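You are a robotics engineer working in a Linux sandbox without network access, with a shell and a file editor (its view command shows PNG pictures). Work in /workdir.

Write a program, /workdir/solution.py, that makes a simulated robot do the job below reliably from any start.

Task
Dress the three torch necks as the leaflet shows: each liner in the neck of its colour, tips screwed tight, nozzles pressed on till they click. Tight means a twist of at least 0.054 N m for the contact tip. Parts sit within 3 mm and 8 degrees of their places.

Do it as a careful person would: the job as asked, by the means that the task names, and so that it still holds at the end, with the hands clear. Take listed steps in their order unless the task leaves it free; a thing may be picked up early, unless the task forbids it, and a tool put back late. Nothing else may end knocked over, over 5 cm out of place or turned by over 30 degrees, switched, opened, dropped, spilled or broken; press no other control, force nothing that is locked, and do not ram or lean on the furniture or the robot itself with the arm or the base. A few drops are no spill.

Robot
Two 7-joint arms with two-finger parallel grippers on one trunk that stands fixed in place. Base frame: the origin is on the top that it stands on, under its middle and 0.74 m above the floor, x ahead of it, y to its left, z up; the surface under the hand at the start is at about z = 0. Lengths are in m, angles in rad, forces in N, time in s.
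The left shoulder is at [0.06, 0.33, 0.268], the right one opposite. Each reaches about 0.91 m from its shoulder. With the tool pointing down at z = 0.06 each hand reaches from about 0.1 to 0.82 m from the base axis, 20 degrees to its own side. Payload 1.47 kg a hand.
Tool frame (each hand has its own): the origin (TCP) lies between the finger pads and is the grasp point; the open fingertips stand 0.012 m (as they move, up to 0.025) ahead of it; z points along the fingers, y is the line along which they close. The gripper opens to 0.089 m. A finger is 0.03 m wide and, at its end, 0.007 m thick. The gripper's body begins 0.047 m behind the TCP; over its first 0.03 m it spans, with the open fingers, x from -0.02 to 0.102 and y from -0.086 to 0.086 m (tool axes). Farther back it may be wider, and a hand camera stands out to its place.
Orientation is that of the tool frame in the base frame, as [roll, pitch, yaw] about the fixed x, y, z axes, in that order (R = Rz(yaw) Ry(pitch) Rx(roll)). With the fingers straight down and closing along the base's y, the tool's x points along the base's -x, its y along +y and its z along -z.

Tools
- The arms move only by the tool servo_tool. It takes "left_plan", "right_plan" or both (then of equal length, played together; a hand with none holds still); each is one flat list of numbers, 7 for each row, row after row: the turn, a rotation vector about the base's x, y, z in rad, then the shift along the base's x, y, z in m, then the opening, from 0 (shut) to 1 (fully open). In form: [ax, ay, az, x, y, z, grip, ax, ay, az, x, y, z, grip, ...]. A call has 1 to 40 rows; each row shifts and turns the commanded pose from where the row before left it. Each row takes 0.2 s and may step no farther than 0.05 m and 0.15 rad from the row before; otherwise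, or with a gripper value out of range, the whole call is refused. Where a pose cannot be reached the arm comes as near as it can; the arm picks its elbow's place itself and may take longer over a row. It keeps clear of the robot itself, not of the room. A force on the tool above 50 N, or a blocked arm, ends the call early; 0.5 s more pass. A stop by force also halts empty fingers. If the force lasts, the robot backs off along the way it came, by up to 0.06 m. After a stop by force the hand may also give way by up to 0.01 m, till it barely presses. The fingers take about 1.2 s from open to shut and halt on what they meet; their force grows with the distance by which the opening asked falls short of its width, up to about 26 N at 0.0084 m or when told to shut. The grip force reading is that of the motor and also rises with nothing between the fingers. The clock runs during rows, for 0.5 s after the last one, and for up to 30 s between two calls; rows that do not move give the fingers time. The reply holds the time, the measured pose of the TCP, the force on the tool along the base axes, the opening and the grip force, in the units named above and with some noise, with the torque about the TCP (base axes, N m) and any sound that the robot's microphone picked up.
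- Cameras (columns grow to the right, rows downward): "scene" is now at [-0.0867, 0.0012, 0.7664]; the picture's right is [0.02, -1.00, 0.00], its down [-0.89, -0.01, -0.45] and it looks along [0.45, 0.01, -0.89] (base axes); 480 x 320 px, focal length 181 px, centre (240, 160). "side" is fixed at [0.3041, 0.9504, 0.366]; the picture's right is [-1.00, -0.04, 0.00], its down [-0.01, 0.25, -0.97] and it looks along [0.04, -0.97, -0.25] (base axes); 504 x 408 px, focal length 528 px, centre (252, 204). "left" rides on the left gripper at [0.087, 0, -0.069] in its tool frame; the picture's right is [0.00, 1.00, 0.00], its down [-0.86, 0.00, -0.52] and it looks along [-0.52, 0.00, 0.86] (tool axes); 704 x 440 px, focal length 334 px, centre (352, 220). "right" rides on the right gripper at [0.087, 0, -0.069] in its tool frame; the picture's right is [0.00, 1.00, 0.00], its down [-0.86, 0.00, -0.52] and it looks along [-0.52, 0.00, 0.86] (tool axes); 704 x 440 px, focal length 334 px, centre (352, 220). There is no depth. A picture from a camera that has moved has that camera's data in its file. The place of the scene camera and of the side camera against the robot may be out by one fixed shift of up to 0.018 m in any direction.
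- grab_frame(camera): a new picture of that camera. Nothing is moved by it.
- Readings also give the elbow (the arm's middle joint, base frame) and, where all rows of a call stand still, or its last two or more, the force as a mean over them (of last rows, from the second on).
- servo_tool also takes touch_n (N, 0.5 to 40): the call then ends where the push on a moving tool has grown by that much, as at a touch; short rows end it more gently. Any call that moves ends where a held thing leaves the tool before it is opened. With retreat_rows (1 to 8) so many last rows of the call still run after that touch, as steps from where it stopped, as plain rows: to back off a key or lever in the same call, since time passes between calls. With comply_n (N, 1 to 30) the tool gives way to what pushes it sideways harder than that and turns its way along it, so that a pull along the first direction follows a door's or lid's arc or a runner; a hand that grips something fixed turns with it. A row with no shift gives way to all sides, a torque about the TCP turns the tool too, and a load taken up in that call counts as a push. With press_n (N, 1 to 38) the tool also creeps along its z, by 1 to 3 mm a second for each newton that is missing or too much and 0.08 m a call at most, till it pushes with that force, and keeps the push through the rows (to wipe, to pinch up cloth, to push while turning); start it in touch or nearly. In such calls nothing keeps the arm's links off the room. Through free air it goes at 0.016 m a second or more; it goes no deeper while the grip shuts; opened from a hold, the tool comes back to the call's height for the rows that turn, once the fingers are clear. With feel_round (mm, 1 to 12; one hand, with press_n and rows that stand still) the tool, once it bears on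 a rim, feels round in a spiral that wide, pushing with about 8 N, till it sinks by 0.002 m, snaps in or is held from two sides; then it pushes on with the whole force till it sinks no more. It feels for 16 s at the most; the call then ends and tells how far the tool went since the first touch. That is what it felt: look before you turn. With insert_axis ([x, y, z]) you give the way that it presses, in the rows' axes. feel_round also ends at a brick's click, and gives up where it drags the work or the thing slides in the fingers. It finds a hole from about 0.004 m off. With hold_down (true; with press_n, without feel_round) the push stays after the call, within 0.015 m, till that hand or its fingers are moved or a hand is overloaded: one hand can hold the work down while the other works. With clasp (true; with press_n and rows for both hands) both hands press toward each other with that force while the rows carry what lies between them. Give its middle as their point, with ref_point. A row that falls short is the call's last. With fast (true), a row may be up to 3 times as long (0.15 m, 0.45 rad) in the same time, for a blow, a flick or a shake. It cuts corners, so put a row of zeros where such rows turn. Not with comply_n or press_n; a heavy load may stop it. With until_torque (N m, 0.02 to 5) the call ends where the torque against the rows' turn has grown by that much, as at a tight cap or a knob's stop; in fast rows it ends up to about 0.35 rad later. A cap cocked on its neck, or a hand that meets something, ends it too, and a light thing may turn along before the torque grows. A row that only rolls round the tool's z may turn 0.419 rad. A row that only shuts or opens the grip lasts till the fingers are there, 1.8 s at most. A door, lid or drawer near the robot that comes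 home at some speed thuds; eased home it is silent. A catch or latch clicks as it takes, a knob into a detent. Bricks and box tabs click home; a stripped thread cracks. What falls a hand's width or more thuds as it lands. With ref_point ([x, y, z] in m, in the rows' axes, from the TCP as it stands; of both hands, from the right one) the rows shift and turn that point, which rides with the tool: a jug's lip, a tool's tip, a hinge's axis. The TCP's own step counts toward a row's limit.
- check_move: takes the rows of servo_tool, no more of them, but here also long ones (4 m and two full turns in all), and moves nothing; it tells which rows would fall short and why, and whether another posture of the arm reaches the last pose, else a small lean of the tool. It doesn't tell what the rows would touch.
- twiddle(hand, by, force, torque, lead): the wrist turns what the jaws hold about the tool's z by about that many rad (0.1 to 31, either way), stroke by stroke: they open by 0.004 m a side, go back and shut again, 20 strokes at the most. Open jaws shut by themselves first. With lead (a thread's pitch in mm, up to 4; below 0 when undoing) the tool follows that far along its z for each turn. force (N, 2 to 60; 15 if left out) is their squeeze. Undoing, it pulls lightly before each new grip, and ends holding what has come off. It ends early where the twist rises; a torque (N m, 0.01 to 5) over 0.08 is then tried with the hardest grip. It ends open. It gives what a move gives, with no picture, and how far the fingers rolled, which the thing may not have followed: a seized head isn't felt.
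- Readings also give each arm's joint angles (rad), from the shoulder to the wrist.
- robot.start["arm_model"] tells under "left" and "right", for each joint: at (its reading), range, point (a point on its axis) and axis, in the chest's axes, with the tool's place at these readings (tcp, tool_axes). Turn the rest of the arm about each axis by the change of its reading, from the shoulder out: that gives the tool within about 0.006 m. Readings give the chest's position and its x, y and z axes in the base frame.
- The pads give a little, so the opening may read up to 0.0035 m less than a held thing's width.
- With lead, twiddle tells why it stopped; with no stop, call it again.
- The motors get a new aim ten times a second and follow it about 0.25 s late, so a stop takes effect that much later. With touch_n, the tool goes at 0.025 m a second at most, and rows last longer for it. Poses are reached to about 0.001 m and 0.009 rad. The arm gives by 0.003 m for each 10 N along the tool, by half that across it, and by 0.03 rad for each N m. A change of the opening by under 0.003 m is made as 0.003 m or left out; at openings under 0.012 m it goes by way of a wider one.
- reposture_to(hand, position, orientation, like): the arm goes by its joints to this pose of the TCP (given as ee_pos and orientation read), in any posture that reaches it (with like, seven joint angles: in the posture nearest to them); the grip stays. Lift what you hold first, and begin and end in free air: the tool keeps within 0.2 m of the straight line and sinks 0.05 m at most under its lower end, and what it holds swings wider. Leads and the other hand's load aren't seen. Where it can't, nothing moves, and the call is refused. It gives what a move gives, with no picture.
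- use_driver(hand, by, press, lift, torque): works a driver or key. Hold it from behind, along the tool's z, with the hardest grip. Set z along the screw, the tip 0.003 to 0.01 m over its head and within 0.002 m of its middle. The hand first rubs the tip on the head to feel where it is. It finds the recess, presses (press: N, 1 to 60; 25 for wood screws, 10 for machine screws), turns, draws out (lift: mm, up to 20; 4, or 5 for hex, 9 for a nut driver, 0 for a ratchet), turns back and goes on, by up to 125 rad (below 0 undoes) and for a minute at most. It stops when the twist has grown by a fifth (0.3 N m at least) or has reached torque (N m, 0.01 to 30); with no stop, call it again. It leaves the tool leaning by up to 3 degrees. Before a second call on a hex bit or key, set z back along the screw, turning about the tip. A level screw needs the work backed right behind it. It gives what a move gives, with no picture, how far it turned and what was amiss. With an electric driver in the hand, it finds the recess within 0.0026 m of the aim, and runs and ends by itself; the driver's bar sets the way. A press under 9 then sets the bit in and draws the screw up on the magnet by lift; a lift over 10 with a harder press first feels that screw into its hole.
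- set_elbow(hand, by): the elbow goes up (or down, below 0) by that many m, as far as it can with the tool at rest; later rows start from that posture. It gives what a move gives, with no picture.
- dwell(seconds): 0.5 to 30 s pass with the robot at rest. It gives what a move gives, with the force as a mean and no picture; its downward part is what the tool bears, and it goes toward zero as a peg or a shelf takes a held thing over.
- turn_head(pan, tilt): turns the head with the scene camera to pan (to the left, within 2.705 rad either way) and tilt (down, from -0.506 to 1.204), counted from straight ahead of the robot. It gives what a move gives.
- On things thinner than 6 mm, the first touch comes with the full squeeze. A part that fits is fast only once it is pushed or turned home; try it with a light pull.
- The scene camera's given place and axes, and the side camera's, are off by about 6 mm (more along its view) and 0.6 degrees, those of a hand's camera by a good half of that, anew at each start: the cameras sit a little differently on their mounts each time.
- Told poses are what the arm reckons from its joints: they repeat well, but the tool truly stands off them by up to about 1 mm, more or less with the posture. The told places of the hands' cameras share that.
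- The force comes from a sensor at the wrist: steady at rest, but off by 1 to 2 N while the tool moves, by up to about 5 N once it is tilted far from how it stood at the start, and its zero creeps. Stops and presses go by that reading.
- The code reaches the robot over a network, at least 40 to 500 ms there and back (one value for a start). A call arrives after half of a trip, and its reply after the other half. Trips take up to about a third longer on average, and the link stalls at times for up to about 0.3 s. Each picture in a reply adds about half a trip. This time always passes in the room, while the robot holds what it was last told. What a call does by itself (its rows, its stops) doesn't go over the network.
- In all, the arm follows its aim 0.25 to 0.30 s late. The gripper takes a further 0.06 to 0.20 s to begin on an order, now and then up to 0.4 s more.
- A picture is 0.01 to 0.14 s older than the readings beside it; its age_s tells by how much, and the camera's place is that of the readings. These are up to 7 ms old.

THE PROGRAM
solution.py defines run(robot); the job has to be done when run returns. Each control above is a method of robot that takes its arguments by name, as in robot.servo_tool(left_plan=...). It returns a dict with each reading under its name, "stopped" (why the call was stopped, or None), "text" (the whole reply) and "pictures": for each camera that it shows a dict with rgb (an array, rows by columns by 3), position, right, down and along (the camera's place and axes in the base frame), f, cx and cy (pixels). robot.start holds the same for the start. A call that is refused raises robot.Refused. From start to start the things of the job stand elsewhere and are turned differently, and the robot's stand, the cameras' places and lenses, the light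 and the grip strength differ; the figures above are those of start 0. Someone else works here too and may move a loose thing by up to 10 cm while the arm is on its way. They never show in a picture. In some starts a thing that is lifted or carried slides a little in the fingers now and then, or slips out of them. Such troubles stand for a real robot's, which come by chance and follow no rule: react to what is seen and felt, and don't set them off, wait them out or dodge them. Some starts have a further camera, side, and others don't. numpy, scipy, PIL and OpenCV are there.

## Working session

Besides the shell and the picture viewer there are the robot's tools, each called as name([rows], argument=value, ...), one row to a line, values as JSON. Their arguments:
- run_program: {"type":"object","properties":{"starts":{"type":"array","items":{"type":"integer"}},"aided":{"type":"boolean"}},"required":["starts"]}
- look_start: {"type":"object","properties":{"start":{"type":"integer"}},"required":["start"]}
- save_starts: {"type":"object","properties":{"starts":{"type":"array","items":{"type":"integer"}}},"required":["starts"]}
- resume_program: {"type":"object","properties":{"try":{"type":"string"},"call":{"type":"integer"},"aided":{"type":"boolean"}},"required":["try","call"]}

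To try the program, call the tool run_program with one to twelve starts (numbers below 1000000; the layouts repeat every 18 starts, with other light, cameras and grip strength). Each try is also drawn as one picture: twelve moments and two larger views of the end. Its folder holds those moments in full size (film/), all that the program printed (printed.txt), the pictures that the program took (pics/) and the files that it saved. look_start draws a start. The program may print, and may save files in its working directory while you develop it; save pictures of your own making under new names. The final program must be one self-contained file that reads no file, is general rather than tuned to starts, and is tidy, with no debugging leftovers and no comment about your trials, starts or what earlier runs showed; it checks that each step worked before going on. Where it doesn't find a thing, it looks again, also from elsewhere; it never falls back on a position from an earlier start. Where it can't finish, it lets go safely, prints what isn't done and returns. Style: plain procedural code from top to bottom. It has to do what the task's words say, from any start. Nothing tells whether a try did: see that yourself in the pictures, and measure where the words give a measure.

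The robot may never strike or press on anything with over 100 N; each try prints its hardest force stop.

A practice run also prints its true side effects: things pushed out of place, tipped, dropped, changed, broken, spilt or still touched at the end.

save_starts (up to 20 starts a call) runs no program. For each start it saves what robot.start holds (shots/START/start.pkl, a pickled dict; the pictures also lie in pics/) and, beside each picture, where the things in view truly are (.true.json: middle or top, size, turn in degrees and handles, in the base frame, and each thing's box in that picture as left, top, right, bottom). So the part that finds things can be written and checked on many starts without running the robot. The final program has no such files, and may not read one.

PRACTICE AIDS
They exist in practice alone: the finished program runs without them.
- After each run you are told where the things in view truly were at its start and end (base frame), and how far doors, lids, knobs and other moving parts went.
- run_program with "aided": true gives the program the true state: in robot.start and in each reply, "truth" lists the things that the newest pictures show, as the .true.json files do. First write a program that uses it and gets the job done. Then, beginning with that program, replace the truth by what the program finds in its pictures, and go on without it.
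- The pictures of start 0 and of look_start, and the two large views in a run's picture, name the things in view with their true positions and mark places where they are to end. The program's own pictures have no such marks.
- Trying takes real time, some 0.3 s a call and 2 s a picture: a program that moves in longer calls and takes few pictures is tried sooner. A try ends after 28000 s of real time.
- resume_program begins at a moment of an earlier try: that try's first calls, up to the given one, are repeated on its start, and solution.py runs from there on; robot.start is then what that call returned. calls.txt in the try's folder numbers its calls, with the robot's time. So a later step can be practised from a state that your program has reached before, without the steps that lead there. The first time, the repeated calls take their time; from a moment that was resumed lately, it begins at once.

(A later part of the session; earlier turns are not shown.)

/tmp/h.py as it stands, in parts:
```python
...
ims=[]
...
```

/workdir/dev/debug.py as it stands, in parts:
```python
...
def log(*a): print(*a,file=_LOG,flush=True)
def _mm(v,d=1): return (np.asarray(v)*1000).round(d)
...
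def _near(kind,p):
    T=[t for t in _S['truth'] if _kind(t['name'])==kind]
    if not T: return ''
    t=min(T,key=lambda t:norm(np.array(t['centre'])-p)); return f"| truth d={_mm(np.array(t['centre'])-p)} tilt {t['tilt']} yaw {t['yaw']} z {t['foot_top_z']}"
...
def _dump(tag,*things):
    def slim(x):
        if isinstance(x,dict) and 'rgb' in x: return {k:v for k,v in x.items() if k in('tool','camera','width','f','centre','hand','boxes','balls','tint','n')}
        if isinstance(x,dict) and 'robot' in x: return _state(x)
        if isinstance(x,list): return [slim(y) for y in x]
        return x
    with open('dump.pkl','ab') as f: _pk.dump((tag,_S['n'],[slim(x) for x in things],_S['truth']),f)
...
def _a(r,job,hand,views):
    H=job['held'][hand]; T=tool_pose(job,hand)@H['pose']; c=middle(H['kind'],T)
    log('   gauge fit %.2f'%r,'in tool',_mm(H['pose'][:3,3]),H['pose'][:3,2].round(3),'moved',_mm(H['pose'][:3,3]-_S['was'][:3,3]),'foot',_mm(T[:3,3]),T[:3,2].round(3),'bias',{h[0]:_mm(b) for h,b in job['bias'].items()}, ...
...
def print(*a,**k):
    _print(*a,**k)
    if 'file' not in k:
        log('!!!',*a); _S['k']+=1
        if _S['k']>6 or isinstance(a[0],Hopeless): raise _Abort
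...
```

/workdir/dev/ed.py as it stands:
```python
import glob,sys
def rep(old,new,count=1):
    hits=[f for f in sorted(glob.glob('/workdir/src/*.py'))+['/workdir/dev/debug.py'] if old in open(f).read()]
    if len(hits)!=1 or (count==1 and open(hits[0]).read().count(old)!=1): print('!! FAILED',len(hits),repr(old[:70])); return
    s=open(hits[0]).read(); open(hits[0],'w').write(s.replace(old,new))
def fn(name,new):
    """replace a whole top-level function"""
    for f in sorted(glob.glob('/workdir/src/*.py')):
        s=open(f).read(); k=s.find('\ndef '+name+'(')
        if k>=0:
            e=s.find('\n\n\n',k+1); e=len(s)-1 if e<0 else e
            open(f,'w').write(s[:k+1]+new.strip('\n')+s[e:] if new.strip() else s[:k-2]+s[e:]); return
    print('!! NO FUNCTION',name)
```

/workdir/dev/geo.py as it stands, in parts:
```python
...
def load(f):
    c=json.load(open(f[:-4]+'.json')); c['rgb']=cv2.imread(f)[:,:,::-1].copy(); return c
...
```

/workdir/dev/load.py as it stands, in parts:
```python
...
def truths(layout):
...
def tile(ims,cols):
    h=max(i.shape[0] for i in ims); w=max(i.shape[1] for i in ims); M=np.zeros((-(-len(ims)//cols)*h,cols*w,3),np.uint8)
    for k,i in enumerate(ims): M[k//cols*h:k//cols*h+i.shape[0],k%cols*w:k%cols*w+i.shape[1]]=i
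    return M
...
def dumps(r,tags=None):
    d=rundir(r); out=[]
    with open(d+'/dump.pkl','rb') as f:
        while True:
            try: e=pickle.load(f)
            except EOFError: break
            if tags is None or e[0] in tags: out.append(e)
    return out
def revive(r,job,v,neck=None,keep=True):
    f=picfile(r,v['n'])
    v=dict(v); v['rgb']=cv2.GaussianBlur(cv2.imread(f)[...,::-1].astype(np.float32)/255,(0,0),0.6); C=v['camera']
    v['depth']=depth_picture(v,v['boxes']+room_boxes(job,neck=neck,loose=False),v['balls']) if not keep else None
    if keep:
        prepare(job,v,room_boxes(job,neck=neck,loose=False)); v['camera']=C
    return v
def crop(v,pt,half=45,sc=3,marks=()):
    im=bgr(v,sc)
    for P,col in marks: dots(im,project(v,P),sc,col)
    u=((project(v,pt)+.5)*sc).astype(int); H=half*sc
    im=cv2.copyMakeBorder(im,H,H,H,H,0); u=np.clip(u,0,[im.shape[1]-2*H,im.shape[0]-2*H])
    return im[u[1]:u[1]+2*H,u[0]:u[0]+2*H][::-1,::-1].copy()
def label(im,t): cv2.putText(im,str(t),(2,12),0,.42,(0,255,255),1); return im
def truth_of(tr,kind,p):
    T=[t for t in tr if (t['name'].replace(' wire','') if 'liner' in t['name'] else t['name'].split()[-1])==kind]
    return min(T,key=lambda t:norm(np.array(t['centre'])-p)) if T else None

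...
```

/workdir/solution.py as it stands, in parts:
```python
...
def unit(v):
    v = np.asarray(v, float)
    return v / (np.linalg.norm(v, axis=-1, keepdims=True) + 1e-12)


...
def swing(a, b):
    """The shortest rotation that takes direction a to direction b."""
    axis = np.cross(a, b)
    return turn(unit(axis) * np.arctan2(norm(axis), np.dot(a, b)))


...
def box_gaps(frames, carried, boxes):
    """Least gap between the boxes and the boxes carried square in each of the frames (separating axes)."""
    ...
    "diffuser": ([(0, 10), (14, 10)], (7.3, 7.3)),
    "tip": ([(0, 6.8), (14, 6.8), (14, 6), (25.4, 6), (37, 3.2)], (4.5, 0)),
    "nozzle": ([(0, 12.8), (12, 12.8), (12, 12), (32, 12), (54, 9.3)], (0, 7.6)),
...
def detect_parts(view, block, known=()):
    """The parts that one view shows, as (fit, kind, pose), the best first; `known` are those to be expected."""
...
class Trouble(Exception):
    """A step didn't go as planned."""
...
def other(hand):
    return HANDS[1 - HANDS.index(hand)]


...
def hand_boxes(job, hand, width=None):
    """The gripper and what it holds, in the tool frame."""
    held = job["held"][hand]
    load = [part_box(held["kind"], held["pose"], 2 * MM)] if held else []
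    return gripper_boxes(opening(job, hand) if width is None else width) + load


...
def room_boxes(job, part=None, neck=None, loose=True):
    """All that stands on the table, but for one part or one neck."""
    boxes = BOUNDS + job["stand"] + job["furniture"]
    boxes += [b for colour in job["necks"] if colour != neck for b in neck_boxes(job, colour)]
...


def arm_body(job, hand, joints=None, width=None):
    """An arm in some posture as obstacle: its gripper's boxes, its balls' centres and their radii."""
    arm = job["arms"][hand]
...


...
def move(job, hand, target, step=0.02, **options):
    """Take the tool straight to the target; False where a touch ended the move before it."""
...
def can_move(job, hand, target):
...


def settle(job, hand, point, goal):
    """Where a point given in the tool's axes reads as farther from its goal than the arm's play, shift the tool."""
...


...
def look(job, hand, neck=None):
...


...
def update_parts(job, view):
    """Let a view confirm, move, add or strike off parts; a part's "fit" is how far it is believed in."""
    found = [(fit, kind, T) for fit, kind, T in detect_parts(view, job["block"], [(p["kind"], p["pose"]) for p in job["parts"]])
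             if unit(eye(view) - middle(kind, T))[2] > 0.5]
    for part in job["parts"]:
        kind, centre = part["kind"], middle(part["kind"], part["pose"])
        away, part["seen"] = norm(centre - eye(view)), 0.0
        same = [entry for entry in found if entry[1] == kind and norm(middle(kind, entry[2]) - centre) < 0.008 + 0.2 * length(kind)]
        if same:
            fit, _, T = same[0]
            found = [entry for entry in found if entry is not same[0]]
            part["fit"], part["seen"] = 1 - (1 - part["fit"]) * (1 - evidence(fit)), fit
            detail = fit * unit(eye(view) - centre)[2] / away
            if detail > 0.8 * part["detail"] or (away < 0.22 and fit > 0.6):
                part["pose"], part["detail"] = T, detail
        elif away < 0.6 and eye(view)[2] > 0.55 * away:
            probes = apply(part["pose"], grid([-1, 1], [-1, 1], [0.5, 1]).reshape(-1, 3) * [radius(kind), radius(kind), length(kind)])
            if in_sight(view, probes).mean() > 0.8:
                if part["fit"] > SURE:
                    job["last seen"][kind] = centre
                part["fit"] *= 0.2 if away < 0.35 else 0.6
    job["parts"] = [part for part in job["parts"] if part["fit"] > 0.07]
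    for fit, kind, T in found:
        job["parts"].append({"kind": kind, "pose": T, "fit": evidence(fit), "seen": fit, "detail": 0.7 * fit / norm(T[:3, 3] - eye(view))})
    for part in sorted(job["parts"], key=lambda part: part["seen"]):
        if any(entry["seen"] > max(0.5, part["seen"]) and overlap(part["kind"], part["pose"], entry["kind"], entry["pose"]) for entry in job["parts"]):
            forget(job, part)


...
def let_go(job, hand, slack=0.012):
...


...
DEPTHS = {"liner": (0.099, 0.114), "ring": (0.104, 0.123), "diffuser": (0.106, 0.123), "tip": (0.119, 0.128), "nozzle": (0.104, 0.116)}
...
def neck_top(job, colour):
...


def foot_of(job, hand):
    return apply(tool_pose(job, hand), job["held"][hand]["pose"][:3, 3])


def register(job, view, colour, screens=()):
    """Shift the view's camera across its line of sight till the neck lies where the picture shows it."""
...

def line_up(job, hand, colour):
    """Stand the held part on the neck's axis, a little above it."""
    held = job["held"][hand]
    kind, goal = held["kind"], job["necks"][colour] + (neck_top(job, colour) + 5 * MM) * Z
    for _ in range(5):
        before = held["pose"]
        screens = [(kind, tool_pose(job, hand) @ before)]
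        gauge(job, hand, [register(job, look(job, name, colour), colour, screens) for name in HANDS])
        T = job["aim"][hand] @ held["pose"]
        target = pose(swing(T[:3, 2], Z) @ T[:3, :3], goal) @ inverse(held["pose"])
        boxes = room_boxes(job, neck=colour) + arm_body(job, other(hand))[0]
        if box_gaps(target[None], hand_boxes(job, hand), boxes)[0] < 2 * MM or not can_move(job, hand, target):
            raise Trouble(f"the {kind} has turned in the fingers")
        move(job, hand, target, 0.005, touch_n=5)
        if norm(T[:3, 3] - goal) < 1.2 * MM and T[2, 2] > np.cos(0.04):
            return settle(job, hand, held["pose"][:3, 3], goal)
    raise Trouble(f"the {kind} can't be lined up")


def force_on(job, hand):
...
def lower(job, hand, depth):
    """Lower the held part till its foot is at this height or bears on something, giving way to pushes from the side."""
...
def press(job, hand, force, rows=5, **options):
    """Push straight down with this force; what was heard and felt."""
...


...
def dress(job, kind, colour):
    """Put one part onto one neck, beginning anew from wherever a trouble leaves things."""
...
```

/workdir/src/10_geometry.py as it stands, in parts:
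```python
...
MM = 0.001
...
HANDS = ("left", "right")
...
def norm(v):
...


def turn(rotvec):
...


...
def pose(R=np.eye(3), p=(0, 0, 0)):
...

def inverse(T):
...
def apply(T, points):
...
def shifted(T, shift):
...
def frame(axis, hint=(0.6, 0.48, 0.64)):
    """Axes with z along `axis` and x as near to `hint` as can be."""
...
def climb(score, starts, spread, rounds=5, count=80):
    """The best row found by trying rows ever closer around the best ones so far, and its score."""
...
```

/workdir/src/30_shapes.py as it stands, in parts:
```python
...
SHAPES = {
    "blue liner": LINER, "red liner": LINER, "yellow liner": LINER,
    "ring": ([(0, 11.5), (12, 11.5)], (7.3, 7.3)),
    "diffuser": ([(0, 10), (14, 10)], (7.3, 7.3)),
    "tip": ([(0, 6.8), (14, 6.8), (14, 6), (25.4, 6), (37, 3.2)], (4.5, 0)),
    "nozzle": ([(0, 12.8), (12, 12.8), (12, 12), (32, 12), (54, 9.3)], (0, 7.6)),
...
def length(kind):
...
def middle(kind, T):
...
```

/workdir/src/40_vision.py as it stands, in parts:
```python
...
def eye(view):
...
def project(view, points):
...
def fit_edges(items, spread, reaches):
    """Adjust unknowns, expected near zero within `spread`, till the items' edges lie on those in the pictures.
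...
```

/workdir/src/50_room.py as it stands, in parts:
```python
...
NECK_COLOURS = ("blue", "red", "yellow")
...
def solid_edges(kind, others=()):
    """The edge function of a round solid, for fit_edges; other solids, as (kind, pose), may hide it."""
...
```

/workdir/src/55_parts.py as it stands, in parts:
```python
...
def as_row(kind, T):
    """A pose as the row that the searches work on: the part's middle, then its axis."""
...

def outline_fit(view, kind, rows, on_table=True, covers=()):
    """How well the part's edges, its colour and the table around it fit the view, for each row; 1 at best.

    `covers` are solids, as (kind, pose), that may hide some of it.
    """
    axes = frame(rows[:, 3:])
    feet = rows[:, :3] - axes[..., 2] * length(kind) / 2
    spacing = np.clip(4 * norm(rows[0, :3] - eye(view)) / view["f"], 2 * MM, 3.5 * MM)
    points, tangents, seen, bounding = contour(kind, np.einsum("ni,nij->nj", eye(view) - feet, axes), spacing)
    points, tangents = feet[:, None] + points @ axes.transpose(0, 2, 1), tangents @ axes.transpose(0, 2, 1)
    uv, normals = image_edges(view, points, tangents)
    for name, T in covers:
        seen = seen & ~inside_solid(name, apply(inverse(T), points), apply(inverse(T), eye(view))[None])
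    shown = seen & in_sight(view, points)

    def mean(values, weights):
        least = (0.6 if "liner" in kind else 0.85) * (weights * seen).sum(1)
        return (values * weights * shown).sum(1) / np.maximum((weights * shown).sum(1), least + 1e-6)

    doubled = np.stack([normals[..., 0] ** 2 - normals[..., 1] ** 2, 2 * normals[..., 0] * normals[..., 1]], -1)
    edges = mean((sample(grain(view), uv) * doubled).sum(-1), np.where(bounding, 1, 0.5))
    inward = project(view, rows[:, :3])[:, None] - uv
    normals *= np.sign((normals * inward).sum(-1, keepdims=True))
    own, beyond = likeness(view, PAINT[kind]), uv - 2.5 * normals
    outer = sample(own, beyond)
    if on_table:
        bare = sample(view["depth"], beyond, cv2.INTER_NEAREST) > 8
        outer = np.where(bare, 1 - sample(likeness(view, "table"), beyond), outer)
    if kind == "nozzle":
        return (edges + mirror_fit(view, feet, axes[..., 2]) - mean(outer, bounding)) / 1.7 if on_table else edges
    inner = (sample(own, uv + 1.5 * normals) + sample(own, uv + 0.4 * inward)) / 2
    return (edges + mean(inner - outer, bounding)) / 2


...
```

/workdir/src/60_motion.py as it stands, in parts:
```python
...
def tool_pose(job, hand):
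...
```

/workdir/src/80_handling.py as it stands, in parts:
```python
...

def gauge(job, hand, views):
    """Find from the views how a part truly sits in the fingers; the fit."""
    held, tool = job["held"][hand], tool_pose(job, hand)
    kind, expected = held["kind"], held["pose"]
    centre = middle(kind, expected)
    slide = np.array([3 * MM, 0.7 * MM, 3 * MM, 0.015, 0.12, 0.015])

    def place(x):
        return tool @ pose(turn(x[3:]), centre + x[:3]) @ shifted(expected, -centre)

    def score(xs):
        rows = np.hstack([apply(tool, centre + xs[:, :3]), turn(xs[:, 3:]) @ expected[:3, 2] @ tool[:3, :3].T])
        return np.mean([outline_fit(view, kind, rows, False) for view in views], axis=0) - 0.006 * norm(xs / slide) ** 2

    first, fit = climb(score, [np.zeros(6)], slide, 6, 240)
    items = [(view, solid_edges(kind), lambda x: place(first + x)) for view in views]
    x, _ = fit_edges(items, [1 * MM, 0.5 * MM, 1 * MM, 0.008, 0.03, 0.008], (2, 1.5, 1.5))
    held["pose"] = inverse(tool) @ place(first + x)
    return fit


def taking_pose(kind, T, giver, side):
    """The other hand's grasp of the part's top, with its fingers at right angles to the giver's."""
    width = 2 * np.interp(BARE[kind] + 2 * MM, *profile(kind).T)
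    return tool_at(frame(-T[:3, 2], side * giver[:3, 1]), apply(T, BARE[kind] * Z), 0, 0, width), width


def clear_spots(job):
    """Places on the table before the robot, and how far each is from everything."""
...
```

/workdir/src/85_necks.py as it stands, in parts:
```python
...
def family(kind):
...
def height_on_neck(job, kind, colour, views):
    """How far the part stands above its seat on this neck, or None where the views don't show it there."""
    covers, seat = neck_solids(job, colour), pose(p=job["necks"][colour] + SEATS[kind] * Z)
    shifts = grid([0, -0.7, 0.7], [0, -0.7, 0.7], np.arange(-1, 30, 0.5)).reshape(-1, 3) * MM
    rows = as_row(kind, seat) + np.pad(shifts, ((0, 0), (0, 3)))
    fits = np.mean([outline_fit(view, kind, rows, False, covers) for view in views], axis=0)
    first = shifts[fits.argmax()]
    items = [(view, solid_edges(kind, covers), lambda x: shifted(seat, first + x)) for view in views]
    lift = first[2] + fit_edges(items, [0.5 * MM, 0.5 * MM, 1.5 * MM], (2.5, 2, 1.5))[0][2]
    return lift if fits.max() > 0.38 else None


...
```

```bash
cd /workdir; cat > /tmp/e.py <<'E'
exec(open('/workdir/dev/ed.py').read())
rep('''def outline_fit(view, kind, rows, on_table=True, covers=()):
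    """How well the part's edges, its colour and the table around it fit the view, for each row; 1 at best.

    `covers` are solids, as (kind, pose), that may hide some of it.
    """''','''def outline_fit(view, kind, rows, cues="table", covers=()):
    """How well the part fits the view, for each row; 1 at best.

    The cues are its "edges" alone, also its "colour", or also the "table" around it. `covers` are solids, as
    (kind, pose), that may hide some of it.
    """''')
rep('''    inward = project(view, rows[:, :3])[:, None] - uv
''','''    if cues == "edges" or (cues == "colour" and kind == "nozzle"):
        return edges
    inward = project(view, rows[:, :3])[:, None] - uv
''')
rep('''    if on_table:
        bare''','''    if cues == "table":
        bare''')
rep(''' - mean(outer, bounding)) / 1.7 if on_table else edges''',''' - mean(outer, bounding)) / 1.7''')
rep('''outline_fit(view, kind, rows, False, covers)''','''outline_fit(view, kind, rows, "colour", covers)''')
fn('gauge','''
def gauge(job, hand, views):
    """Find from both hands' views how a part truly sits in the fingers; the fit."""
    held = job["held"][hand]
    kind, expected = held["kind"], held["pose"]
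    tool = views[HANDS.index(hand)]["camera"] @ inverse(job["mounts"][hand])
    centre = middle(kind, expected)
    slide = np.array([3 * MM, 3 * MM, 0.1])

    def place(x, swell=0):
        T = tool @ pose(turn([x[4], x[2], x[5]]), centre + [x[0], x[3], x[1]]) @ shifted(expected, -centre)
        return T @ np.diag([1 + swell, 1 + swell, 1, 1])

    def score(xs):
        rows = np.hstack([apply(tool, centre + np.outer(xs[:, 0], X) + np.outer(xs[:, 1], Z)),
                          turn(np.outer(xs[:, 2], Y)) @ expected[:3, 2] @ tool[:3, :3].T])
        cues = "colour" if "liner" in kind else "edges"
        return np.mean([outline_fit(view, kind, rows, cues) for view in views], axis=0) - 0.01 * norm(xs / slide)

    tries = np.random.default_rng(0).normal(size=(1200, 3)) * slide * np.linspace(0, 1.6, 1200)[:, None]
    first, fit = climb(score, tries, slide / 4, 4, 100)
    first = np.pad(first, (0, 5))
    items = [(view, solid_edges(kind), lambda x, k=k: place(first + x, x[6 + k])) for k, view in enumerate(views)]
    x, _ = fit_edges(items, [1 * MM, 1 * MM, 0.03, 0.3 * MM, 0.008, 0.008, 0.04, 0.04], (2.5, 2, 1.5, 1.5))
    held["pose"] = inverse(tool) @ place(first + x)
    job["bias"][hand] = tool[:3, 3] - tool_pose(job, hand)[:3, 3]
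    return fit
''')
E
python3 /tmp/e.py; cat > dev/gb.py <<'E'
# gauge benchmark on aided dumps
exec(open('/workdir/dev/load.py').read())
def cases(spec):
    for s in spec:
        r,*rng=s.split(':'); lo,hi=map(int,rng) if rng else (0,9999)
        for tag,n,(job,hand,views),tr in dumps(r,['gauge']):
            if not lo<=n<=hi: continue
            c=min(job['necks'],key=lambda c:norm(job['necks'][c][:2]-tool_pose(job,hand)[:2,3]))
            if norm(job['necks'][c][:2]-tool_pose(job,hand)[:2,3])>.03: c=None
            U=job['held'][hand]['pose']; U[1,3]=0; U[:3,:3]=frame(U[:3,2]*[1,0,1])
            yield r,n,job,hand,[revive(r,job,v,neck=c,keep=True) for v in views],tr,c
if __name__=='__main__':
  R={}; ims=[]
  for r,n,job,hand,views,tr,c in cases(sys.argv[1:]):
    H=job['held'][hand]; k=H['kind']; t0=time.time()
    f=gauge(job,hand,views); T=shifted(tool_pose(job,hand),job['bias'][hand])@H['pose']; t=truth_of(tr,k,middle(k,T)); t0=time.time()-t0
    if t is None or c is None: continue
    d=(np.array(t['centre'])-middle(k,T))*1000; tilt=np.degrees(np.arccos(min(1,abs(T[2,2]))))
    R.setdefault(family(k),[]).append([*d,tilt-t['tilt'],f,t0])
    if abs(tilt-t['tilt'])>2.5 or norm(d[:2]-[-.6,0])>1.7:
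        print(r,n,k,'fit %.2f'%f,d.round(1),'tilt %.1f'%tilt,t['tilt'])
        for v in sorted(views,key=lambda v:v['hand']!=hand):
            p,_=solid_edges(k)(v,T); half=int(.03*v['f']/norm(eye(v)-T[:3,3])); sc=max(1,round(130/half))
            ims+=[label(cv2.resize(crop(v,T[:3,3]+.01*Z,half,sc,[(apply(T,p),(0,255,0))]),(260,260),interpolation=cv2.INTER_AREA),n)]
  for k,v in R.items(): v=np.array(v); print(k,len(v),'mean',v.mean(0).round(2),'sd',v.std(0).round(2))
  if ims: cv2.imwrite('v/a.png',tile(ims[:24],6))
E
OMP_NUM_THREADS=1 python3 dev/gb.py 010_start12 010_start3 009_start20:0:660 009_start3:0:760
```

```text
010_start12 106 red liner fit 0.63 [-0.8 -0.2 -1.4] tilt 3.4 0
010_start12 203 ring fit 0.40 [-1.4 -0.9 -0.4] tilt 4.0 0
010_start12 233 ring fit 0.41 [-2.6 -0.9 -0.3] tilt 7.8 8
010_start12 281 ring fit 0.42 [-2.2 -0.8  0.5] tilt 1.4 0
010_start3 59 blue liner fit 0.63 [ 0.1 -0.6 -1.4] tilt 3.0 0
010_start3 96 red liner fit 0.61 [ 0.2 -1.8  2.4] tilt 0.8 1
010_start3 160 ring fit 0.37 [-1.7 -1.1 -0.8] tilt 0.7 4
010_start3 208 ring fit 0.41 [ 0.1 -1.8 -0. ] tilt 1.7 0
010_start3 212 ring fit 0.40 [ 0.4 -1.7 -1.1] tilt 0.8 2
010_start3 243 ring fit 0.41 [-1.2  0.4 -0.1] tilt 5.8 1
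010_start3 303 diffuser fit 0.41 [ 0.2 -0.9  0.3] tilt 4.1 0
010_start3 307 diffuser fit 0.39 [ 0.6 -1.8 -0.3] tilt 0.4 4
009_start20 266 ring fit 0.42 [-2.3  1.   0.6] tilt 1.6 0
009_start20 269 ring fit 0.38 [-2.2  1.4  0.6] tilt 1.4 1
009_start20 272 ring fit 0.37 [-2.3  0.4 -0.4] tilt 5.6 3
009_start20 481 diffuser fit 0.38 [-1.5  0.9 -1.2] tilt 2.6 0
009_start20 544 tip fit 0.32 [-2.8  1.3 -0.3] tilt 2.8 1
009_start20 547 tip fit 0.27 [-3.   1.  -0.3] tilt 1.1 4
009_start20 553 tip fit 0.31 [-2.2  1.   0.1] tilt 2.6 5
009_start20 576 tip fit 0.28 [-2.8  1.1 -0.5] tilt 0.9 3
009_start20 599 tip fit 0.28 [-2.9  0.5  0.2] tilt 0.7 3
009_start20 602 tip fit 0.28 [-3.1  1.1 -0.4] tilt 4.4 7
009_start20 631 tip fit 0.33 [-2.9  0.4  0.1] tilt 5.7 6
009_start20 634 tip fit 0.29 [-3.2  0.6 -0.4] tilt 3.7 5
009_start20 637 tip fit 0.27 [-2.8  1.4 -0.2] tilt 2.3 2
009_start20 640 tip fit 0.26 [-2.6  0.9 -1. ] tilt 5.2 5
009_start20 643 tip fit 0.25 [-2.9  1.1 -1.1] tilt 5.2 5
009_start20 652 tip fit 0.28 [-3.   1.1  0.2] tilt 12.8 9
009_start20 655 tip fit 0.23 [-1.3  0.7  0. ] tilt 1.6 6
009_start3 169 ring fit 0.45 [-1.7 -0.4 -0.9] tilt 3.7 0
009_start3 172 ring fit 0.41 [-0.6 -1.2 -0.8] tilt 1.4 4
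009_start3 241 ring fit 0.40 [-0.4 -0.5 -0.5] tilt 8.9 6
009_start3 573 diffuser fit 0.36 [ 0.3 -0.6 -0.3] tilt 3.0 0
009_start3 579 diffuser fit 0.34 [-0.1 -0.3 -0.2] tilt 0.7 5
liner 34 mean [-0.53 -0.26 -0.11  0.4   0.59  0.11] sd [0.5  0.68 1.73 1.02 0.06 0.  ]
ring 45 mean [-1.19 -0.41 -0.5   0.85  0.41  0.12] sd [0.75 0.76 0.54 1.62 0.03 0.  ]
diffuser 14 mean [-0.64 -0.54 -0.69  0.78  0.36  0.12] sd [0.71 0.71 0.45 2.43 0.04 0.01]
tip 18 mean [-2.32  0.47 -0.29 -0.82  0.29  0.11] sd [0.81 0.87 0.35 1.93 0.03 0.  ]
```

View /workdir/v/a.png

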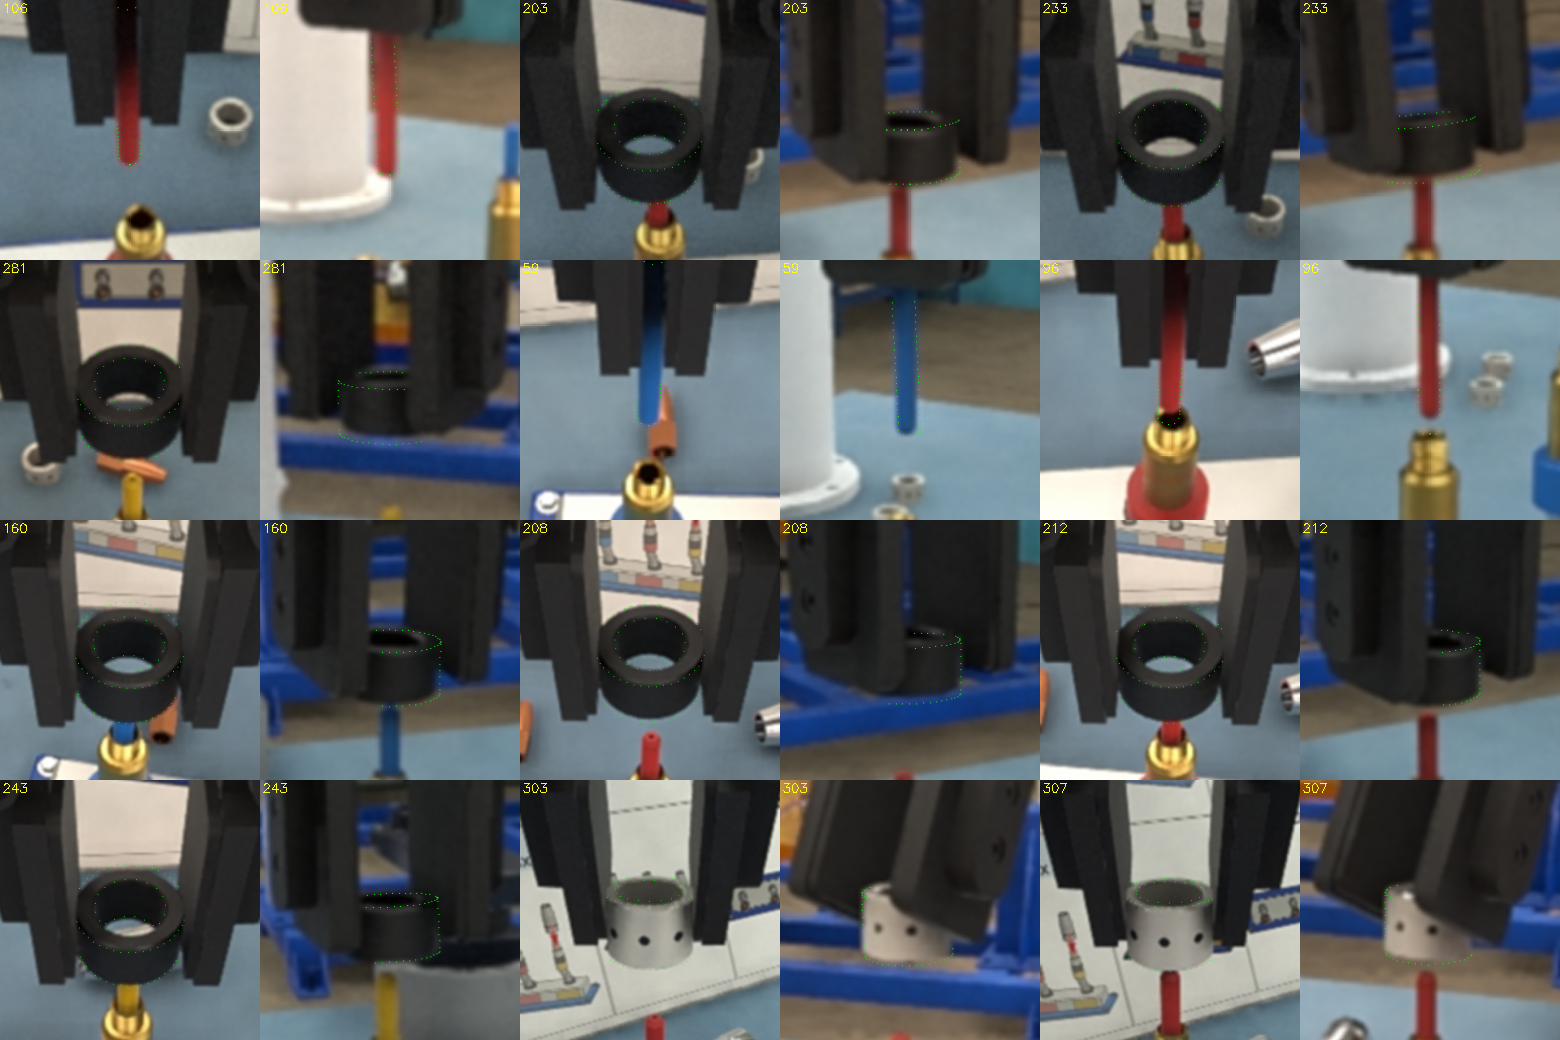

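```bash
cd /workdir; cat > /tmp/e.py <<'E'
exec(open('/workdir/dev/ed.py').read())
rep('''    slide = np.array([3 * MM, 3 * MM, 0.1])
''','''    slide = np.array([3 * MM, 3 * MM, min(0.1, 2.5 * length(kind))])
''')
rep('''[1 * MM, 1 * MM, 0.03, 0.3 * MM, 0.008, 0.008, 0.04, 0.04]''','''[*slide / 4, 0.3 * MM, 0.008, 0.008, 0.03, 0.03]''')
s=open('/workdir/dev/gb.py').read()
s=s.replace("    d=(np.array(t['centre'])-middle(k,T))*1000;","    d=(np.array(t['centre'])-middle(k,T)-(true_neck(r,c)-job['necks'][c]))*1000;").replace("-[-.6,0])>1.7",")>1.3")
s=s.replace("if __name__","""def true_neck(r,c):
    L=[T[:3,3] for k,T in truths(int(r.split('start')[1])) if 'liner' in k]; N=np.mean(L,0)*[1,1,0]+[-.065,-.25,0]
    return N+.085*Y*(1-NECK_COLOURS.index(c))
if __name__""")
open('/workdir/dev/gb.py','w').write(s)
E
python3 /tmp/e.py; OMP_NUM_THREADS=1 python3 dev/gb.py 010_start12 010_start3 009_start20:0:660 009_start3:0:760; grep necks runs/009_start20/log.txt
```

```text
010_start12 106 red liner fit 0.63 [ 0.2  0.5 -1.4] tilt 3.5 0
010_start12 207 ring fit 0.35 [ 0.2 -0.2 -2. ] tilt 0.4 11
010_start12 215 ring fit 0.36 [ 0.1 -0.2 -1.6] tilt 0.7 8
010_start12 225 ring fit 0.47 [-1.3  0.4 -0.6] tilt 1.2 2
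010_start12 233 ring fit 0.38 [ 0.4 -0.5 -2.2] tilt 1.7 8
010_start12 237 ring fit 0.34 [ 1.  -0.3 -2.5] tilt 1.4 11
010_start12 281 ring fit 0.42 [-1.5 -0.2  0.6] tilt 0.3 0
010_start12 357 diffuser fit 0.38 [-1.7  0.1  0.2] tilt 0.5 0
010_start12 361 diffuser fit 0.36 [ 0.5  0.  -0.8] tilt 1.4 6
010_start3 59 blue liner fit 0.63 [ 0.5  0.5 -1.3] tilt 2.6 0
010_start3 160 ring fit 0.37 [-1.1  0.1 -1.1] tilt 0.8 4
010_start3 307 diffuser fit 0.39 [ 0.  -0.3 -0.4] tilt 0.4 4
009_start20 133 ring fit 0.42 [ 0.6  0.6 -1.8] tilt 0.3 4
009_start20 206 ring fit 0.39 [ 0.1 -0.1 -1.4] tilt 0.6 6
009_start20 209 ring fit 0.42 [ 1.   0.  -2.4] tilt 0.3 8
009_start20 544 tip fit 0.32 [-1.4  0.5 -0.4] tilt 2.8 1
009_start20 547 tip fit 0.27 [-1.7  0.2 -0.3] tilt 1.2 4
009_start20 553 tip fit 0.31 [-0.9  0.3  0.1] tilt 2.5 5
009_start20 576 tip fit 0.28 [-1.5  0.4 -0.5] tilt 0.8 3
009_start20 599 tip fit 0.28 [-1.6 -0.2  0.2] tilt 0.8 3
009_start20 602 tip fit 0.27 [-1.7  0.3 -0.4] tilt 4.3 7
009_start20 631 tip fit 0.33 [-1.3 -0.5  0.2] tilt 5.2 6
009_start20 634 tip fit 0.29 [-1.9 -0.1 -0.4] tilt 3.4 5
009_start20 637 tip fit 0.26 [-1.3  0.7 -0.4] tilt 2.7 2
009_start20 643 tip fit 0.25 [-1.5  0.4 -1.1] tilt 5.8 5
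009_start20 652 tip fit 0.29 [-1.8  0.3  0.3] tilt 12.8 9
009_start20 655 tip fit 0.23 [ 0.4  0.  -0. ] tilt 1.2 6
009_start3 169 ring fit 0.44 [-1.3  0.4 -0.8] tilt 2.5 0
009_start3 172 ring fit 0.41 [-0.9 -0.4 -1.3] tilt 0.9 4
009_start3 241 ring fit 0.34 [ 0.3  0.4 -0.9] tilt 2.2 6
009_start3 579 diffuser fit 0.34 [ 0.1  0.6 -0.2] tilt 0.8 5
liner 34 mean [ 0.07  0.06 -0.09  0.42  0.59  0.1 ] sd [0.39 0.35 1.63 1.05 0.06 0.  ]
ring 45 mean [-0.32  0.07 -0.78 -1.43  0.4   0.11] sd [0.61 0.35 0.76 2.9  0.03 0.  ]
diffuser 14 mean [-0.15  0.22 -0.59 -0.49  0.35  0.1 ] sd [0.58 0.31 0.52 2.07 0.04 0.  ]
tip 18 mean [-1.18  0.09 -0.29 -0.8   0.29  0.11] sd [0.56 0.33 0.37 2.04 0.03 0.  ]
necks {'blue': array([240.9,  84.5]), 'red': array([241.3,  -0.7]), 'yellow': array([241.2, -86. ])}
```

```bash
cd /workdir; cat > /tmp/a.py <<'E'
__name__='x'
exec(open('/workdir/dev/gb.py').read())
ims=[]
for r,n,job,hand,views,tr,c in cases(['009_start20:544:547','009_start20:631:631','009_start3:700:760']):
    H=job['held'][hand]; k=H['kind']
    if c is None: continue
    f=gauge(job,hand,views); T=shifted(tool_pose(job,hand),job['bias'][hand])@H['pose']
    for v in sorted(views,key=lambda v:v['hand']!=hand):
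        p,_=solid_edges(k)(v,T); half=int(.026*v['f']/norm(eye(v)-T[:3,3])); sc=max(1,round(200/half))
        v['rgb']=np.sqrt(v['rgb'])
        ims+=[label(cv2.resize(crop(v,T[:3,3]+.014*Z,half,sc,[(apply(T,p),(0,255,0))]),(400,400),interpolation=cv2.INTER_AREA),n)]
cv2.imwrite('v/a.png',tile(ims[:8],4))
E
OMP_NUM_THREADS=1 python3 /tmp/a.py
```

```text
(no output)
```

View /workdir/v/a.png

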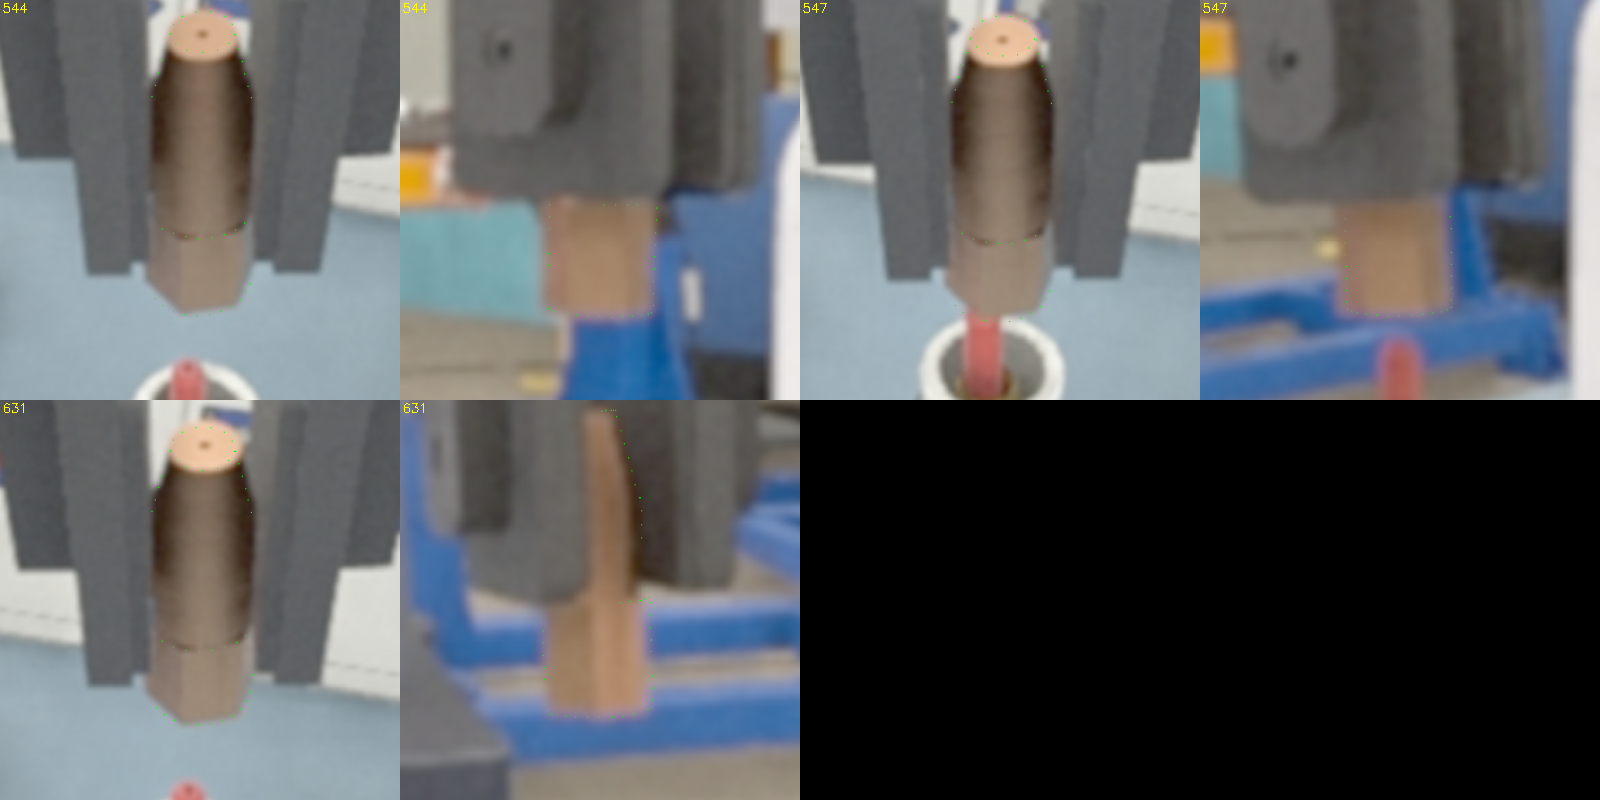

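```bash
cd /workdir; cat > /tmp/a.py <<'E'
__name__='x'
exec(open('/workdir/dev/gb.py').read())
C=[c for c in cases(['009_start20:520:660','009_start3:690:760'])]
print(len(C))
def test(prof):
    SHAPES['tip']=(prof,(4.5,0)); out=[]
    for r,n,job,hand,views,tr,c in C:
        if c is None: continue
        H=job['held'][hand]; U=H['pose']
        f=gauge(job,hand,views); T=shifted(tool_pose(job,hand),job['bias'][hand])@H['pose']; H['pose']=U
        t=truth_of(tr,'tip',middle('tip',T)); d=(np.array(t['centre'])-middle('tip',T)-(true_neck(r,c)-job['necks'][c]))*1000
        own=views[HANDS.index(hand)]; sp=views[1-HANDS.index(hand)]
        A=frame(T[:3,3]-eye(sp),Z)[:,:2]
        x,_=fit_edges([(sp,solid_edges('tip'),lambda x:shifted(T,A@x[:2])@np.diag([1+x[2],1+x[2],1,1]))],[2*MM,2*MM,.05],(3,2,1.5))
        out.append([f,*d,norm(x[:2])*1000,x[2],np.degrees(np.arccos(T[2,2]))-t['tilt'],outline_fit(own,'tip',as_row('tip',T)[None],'edges')[0]])
    o=np.array(out); print(prof,o.mean(0).round(3),o.std(0).round(2)[1:])
for L,rt,hc,rh in [(37,3.2,25.4,6.8),(37,3.6,25.4,6.8),(37.5,3.6,25.4,6.8),(38,3.6,26,6.8),(37,3.6,25.4,6.4),(36.5,3.6,25.4,6.4),(37,3.6,27,6.6),(37,3.9,27,6.6)]:
    test([(0,rh),(14,rh),(14,6),(hc,6),(L,rt)])
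E
OMP_NUM_THREADS=1 python3 /tmp/a.py; grep -h -A12 '"name": "copper\|tip' shots/0/pics/000_right.true.json | head -30; python3 - <<'E'
import json,glob
for f in glob.glob('/workdir/shots/[0-5]/pics/*scene.true.json'):
    for t in json.load(open(f))['things']:
        if 'tip' in t['name']: print(t); break
E
```

```text
17
[(0, 6.8), (14, 6.8), (14, 6), (25.4, 6), (37, 3.2)] [ 0.282 -1.274  0.137 -0.27   0.542  0.013 -0.881  0.264] [0.56 0.34 0.39 0.31 0.03 2.17 0.04]
[(0, 6.8), (14, 6.8), (14, 6), (25.4, 6), (37, 3.6)] [ 0.287 -1.21   0.153 -0.187  0.512  0.014 -0.285  0.286] [0.35 0.32 0.35 0.33 0.03 1.43 0.03]
[(0, 6.8), (14, 6.8), (14, 6), (25.4, 6), (37.5, 3.6)] [ 0.293 -1.065  0.164 -0.365  0.656  0.014 -0.283  0.298] [0.4  0.32 0.39 0.39 0.03 0.69 0.03]
[(0, 6.8), (14, 6.8), (14, 6), (26, 6), (38, 3.6)] [ 0.279 -0.908  0.167 -0.508  0.663  0.014 -0.077  0.27 ] [0.4  0.32 0.4  0.36 0.03 0.71 0.03]
[(0, 6.4), (14, 6.4), (14, 6), (25.4, 6), (37, 3.6)] [ 0.307 -1.208  0.176 -0.073  0.34   0.002 -0.295  0.313] [0.41 0.31 0.34 0.32 0.02 1.73 0.03]
[(0, 6.4), (14, 6.4), (14, 6), (25.4, 6), (36.5, 3.6)] [ 0.302 -1.269  0.181  0.069  0.268  0.007 -0.852  0.301] [0.7  0.31 0.38 0.31 0.01 2.44 0.05]
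[(0, 6.6), (14, 6.6), (14, 6), (27, 6), (37, 3.6)] [ 0.285 -1.241  0.167 -0.008  0.604  0.02  -0.171  0.259] [0.48 0.31 0.57 0.39 0.03 1.76 0.03]
[(0, 6.6), (14, 6.6), (14, 6), (27, 6), (37, 3.9)] [ 0.277 -1.052  0.215 -0.031  0.537  0.021 -0.76   0.232] [0.51 0.32 0.45 0.38 0.03 1.99 0.03]
{"time_s": 0.0, "things": [{"name": "blue wire liner", "centre": [0.405, 0.3, 0.029], "size": [0.005, 0.005, 0.05], "yaw": -90.0, "tilt": 0, "foot_top_z": [0.004, 0.054], "box": [624, 41, 652, 48]}, {"name": "insulator ring", "centre": [0.471, -0.028, 0.006], "size": [0.023, 0.023, 0.012], "yaw": 171.0, "tilt": 0, "foot_top_z": [0.0, 0.012], "box": [318, 95, 338, 116]}, {"name": "gas diffuser", "centre": [0.512, 0.34, 0.007], "size": [0.02, 0.02, 0.014], "yaw": 4.0, "tilt": 0, "foot_top_z": [0.0, 0.014], "box": [604, 128, 628, 146]}, {"name": "red wire liner", "centre": [0.405, 0.25, 0.029], "size": [0.005, 0.005, 0.05], "yaw": -90.0, "tilt": 0, "foot_top_z": [0.004, 0.054], "box": [578, 41, 602, 49]}, {"name": "insulator ring", "centre": [0.235, 0.213, 0.006], "size": [0.023, 0.023, 0.012], "yaw": 19.0, "tilt": 0, "foot_top_z": [0.0, 0.012]}, {"name": "gas diffuser", "centre": [0.465, 0.307, 0.007], "size": [0.02, 0.02, 0.014], "yaw": 158.0, "tilt": 0, "foot_top_z": [0.0, 0.014], "box": [592, 90, 616, 109]}, {"name": "yellow wire liner", "centre": [0.405, 0.35, 0.029], "size": [0.005, 0.005, 0.05], "yaw": -90.0, "tilt": 0, "foot_top_z": [0.004, 0.054], "box": [670, 41, 703, 48]}, {"name": "insulator ring", "centre": [0.254, 0.375, 0.006], "size": [0.023, 0.023, 0.012], "yaw": 44.0, "tilt": 0, "foot_top_z": [0.0, 0.012]}, {"name": "gas diffuser", "centre": [0.474, 0.145, 0.007], "size": [0.02, 0.02, 0.014], "yaw": 175.0, "tilt": 0, "foot_top_z": [0.0, 0.014], "box": [459, 97, 479, 116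]}, {"name": "contact tip", "centre": [0.183, 0.0, 0.006], "size": [0.012, 0.014, 0.037], "yaw": -104.0, "tilt": 91, "foot_top_z": [0.0, 0.013]}, {"name": "plated nozzle", "centre": [0.361, -0.248, 0.013], "size": [0.026, 0.026, 0.054], "yaw": 172.0, "tilt": 90, "foot_top_z": [0.0, 0.026], "box": [99, 0, 133, 30]}, {"name": "contact tip", "centre": [0.261, -0.163, 0.006], "size": [0.012, 0.014, 0.037], "yaw": 114.0, "tilt": 91, "foot_top_z": [0.0, 0.013]}, {"name": "plated nozzle", "centre": [0.109, -0.22, 0.013], "size": [0.026, 0.026, 0.054], "yaw": -59.0, "tilt": 90, "foot_top_z": [0.0, 0.026]}, {"name": "contact tip", "centre": [0.18, -0.356, 0.006], "size": [0.012, 0.014, 0.037], "yaw": -160.0, "tilt": 91, "foot_top_z": [0.0, 0.013]}, {"name": "plated nozzle", "centre": [0.293, 0.012, 0.013], "size": [0.026, 0.026, 0.054], "yaw": 71.0, "tilt": 90, "foot_top_z": [0.0, 0.026]}, {"name": "leaflet", "centre": [0.614, 0.065, 0.133], "size": [0.42, 0.193, 0.265], "yaw": -87.0, "tilt": 0, "foot_top_z": [0.0, 0.265], "box": [192, 133, 678, 412]}]}
{'name': 'contact tip', 'centre': [0.439, 0.028, 0.006], 'size': [0.012, 0.014, 0.037], 'yaw': 2.0, 'tilt': 91, 'foot_top_z': [0.0, 0.013]}
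{'name': 'contact tip', 'centre': [0.203, -0.038, 0.006], 'size': [0.012, 0.014, 0.037], 'yaw': 50.0, 'tilt': 91, 'foot_top_z': [0.0, 0.013], 'box': [233, 181, 243, 188]}
{'name': 'contact tip', 'centre': [0.407, -0.164, 0.006], 'size': [0.012, 0.014, 0.037], 'yaw': -5.0, 'tilt': 91, 'foot_top_z': [0.0, 0.013], 'box': [302, 109, 306, 118]}
{'name': 'contact tip', 'centre': [0.183, 0.0, 0.006], 'size': [0.012, 0.014, 0.037], 'yaw': -104.0, 'tilt': 91, 'foot_top_z': [0.0, 0.013]}
{'name': 'contact tip', 'centre': [0.185, -0.212, 0.006], 'size': [0.012, 0.014, 0.037], 'yaw': -167.0, 'tilt': 91, 'foot_top_z': [0.0, 0.013], 'box': [279, 174, 287, 185]}
{'name': 'contact tip', 'centre': [0.332, -0.397, 0.006], 'size': [0.012, 0.014, 0.037], 'yaw': 102.0, 'tilt': 91, 'foot_top_z': [0.0, 0.013]}
```

```bash
cd /workdir; cat dev/build.sh; cat > /tmp/e.py <<'E'
exec(open('/workdir/dev/ed.py').read())
rep('''"tip": ([(0, 6.8), (14, 6.8), (14, 6), (25.4, 6), (37, 3.2)], (4.5, 0)),''','''"tip": ([(0, 6.6), (14, 6.6), (14, 6), (25.4, 6), (37.2, 3.6)], (4.5, 0)),''')
rep('''    job["bias"][hand] = tool[:3, 3] - tool_pose(job, hand)[:3, 3]
''','')
rep('''    return apply(tool_pose(job, hand), job["held"][hand]["pose"][:3, 3])''','''    return apply(tool_pose(job, hand), job["held"][hand]["pose"][:3, 3]) + job["bias"][hand]''')
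fn('line_up','''
def line_up(job, hand, colour):
    """Stand the held part on the neck's axis, a little above it."""
    held = job["held"][hand]
    kind = held["kind"]
    for _ in range(3):
        screens = [(kind, tool_pose(job, hand) @ held["pose"])]
        gauge(job, hand, [register(job, look(job, name, colour), colour, screens) for name in HANDS])
        goal = job["necks"][colour] + (neck_top(job, colour) + 5 * MM) * Z - job["bias"][hand]
        T = job["aim"][hand] @ held["pose"]
        target = pose(swing(T[:3, 2], Z) @ T[:3, :3], goal) @ inverse(held["pose"])
        boxes = room_boxes(job, neck=colour) + arm_body(job, other(hand))[0]
        if box_gaps(target[None], hand_boxes(job, hand), boxes)[0] < 2 * MM or not can_move(job, hand, target):
            raise Trouble(f"the {kind} has turned in the fingers")
        move(job, hand, target, 0.005, touch_n=5)
        if norm((T[:3, 3] - goal) * [1, 1, 0.3]) < 1.5 * MM and T[2, 2] > np.cos(0.05):
            break
    settle(job, hand, held["pose"][:3, 3], goal)
''')
rep('''    found = [(fit, kind, T) for fit, kind, T in detect_parts(view, job["block"], [(p["kind"], p["pose"]) for p in job["parts"]])
             if unit(eye(view) - middle(kind, T))[2] > 0.5]
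''','''    found = detect_parts(view, job["block"], [(part["kind"], part["pose"]) for part in job["parts"]])
    found = [(fit, kind, T) for fit, kind, T in found
             if unit(eye(view) - middle(kind, T))[2] > np.interp(norm(eye(view) - T[:3, 3]), [0.2, 0.26], [0.25, 0.5])]
''')
rep("T=tool_pose(job,hand)@H['pose']; c=","T=shifted(tool_pose(job,hand),job['bias'].get(hand,0))@H['pose']; c=")
E
python3 /tmp/e.py
cat > dev/build.sh <<'E'
#!/bin/bash
# build.sh [debug [RUN CALL [experiment.py]]]
cd /workdir; cat src/*.py > solution.py
[ "$1" = debug ] && cat dev/debug.py >> solution.py
if [ -n "$2" ]; then python3 - "$2" "$3" >> solution.py <<'P'
import sys,pickle,base64,zlib,glob
d=glob.glob(f'/workdir/runs/{sys.argv[1]}*')[0]; f=open(d+'/dump.pkl','rb'); n=int(sys.argv[2]); job=None
while True:
    try: e=pickle.load(f)
    except EOFError: break
    if e[0] in('dress','mark') and e[1]==n: job=e[2][0]
assert job is not None
print('import base64,zlib\n_JOB=_pk.loads(zlib.decompress(base64.b64decode(%r)))'%base64.b64encode(zlib.compress(pickle.dumps(job))))
print(f'''_S['n']={n}
def begin(robot):
    _JOB['robot']=robot; _S['job']=_JOB; return _JOB
def survey(job): pass
''')
P
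fi
[ -n "$4" ] && cat "$4" >> solution.py
python3 -c "compile(open('/workdir/solution.py').read(),'s','exec')"
E
cat > dev/x1.py <<'E'
def set_on(job, hand, colour):
    kind = job["held"][hand]["kind"]
    depth, enough = DEPTHS[family(kind)]
    line_up(job, hand, colour)
    _dump('mark',job); log('MARK',_S['n'])
    h=lower(job, hand, depth)
    for _ in range(3):
        if h<.124: break
        log(press(job, hand, 8, feel_round=3)[-600:])
        h=foot_of(job,hand)[2]; look(job,other(hand)); log('foot',_mm(foot_of(job,hand)),_near(kind,foot_of(job,hand)))
    press(job, hand, 5)
    let_go(job, hand)
def _run(robot):
    job=begin(robot)
    for colour in('blue','red'):
        dress(job,'tip',colour)
E
dev/build.sh debug 010_start12 372 dev/x1.py; tail -5 runs/010_start12/calls.txt | cut -c1-150; sed -n 370,375p runs/010_start12/calls.txt | cut -c1-150
```

```text
#!/bin/bash
cd /workdir; cat src/*.py > solution.py
for f in "$@"; do cat dev/$f.py >> solution.py; done
python3 -m py_compile solution.py && (python3 -m pyflakes solution.py 2>/dev/null | head)
420 739.0 s grab_frame
421 743.6 s servo_tool
422 745.8 s reposture_to
423 747.4 s reposture_to
424 747.9 s grab_frame
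370 637.6 s servo_tool
371 638.1 s grab_frame
372 638.9 s grab_frame
373 642.5 s reposture_to
374 644.6 s reposture_to
375 646.3 s servo_tool
```

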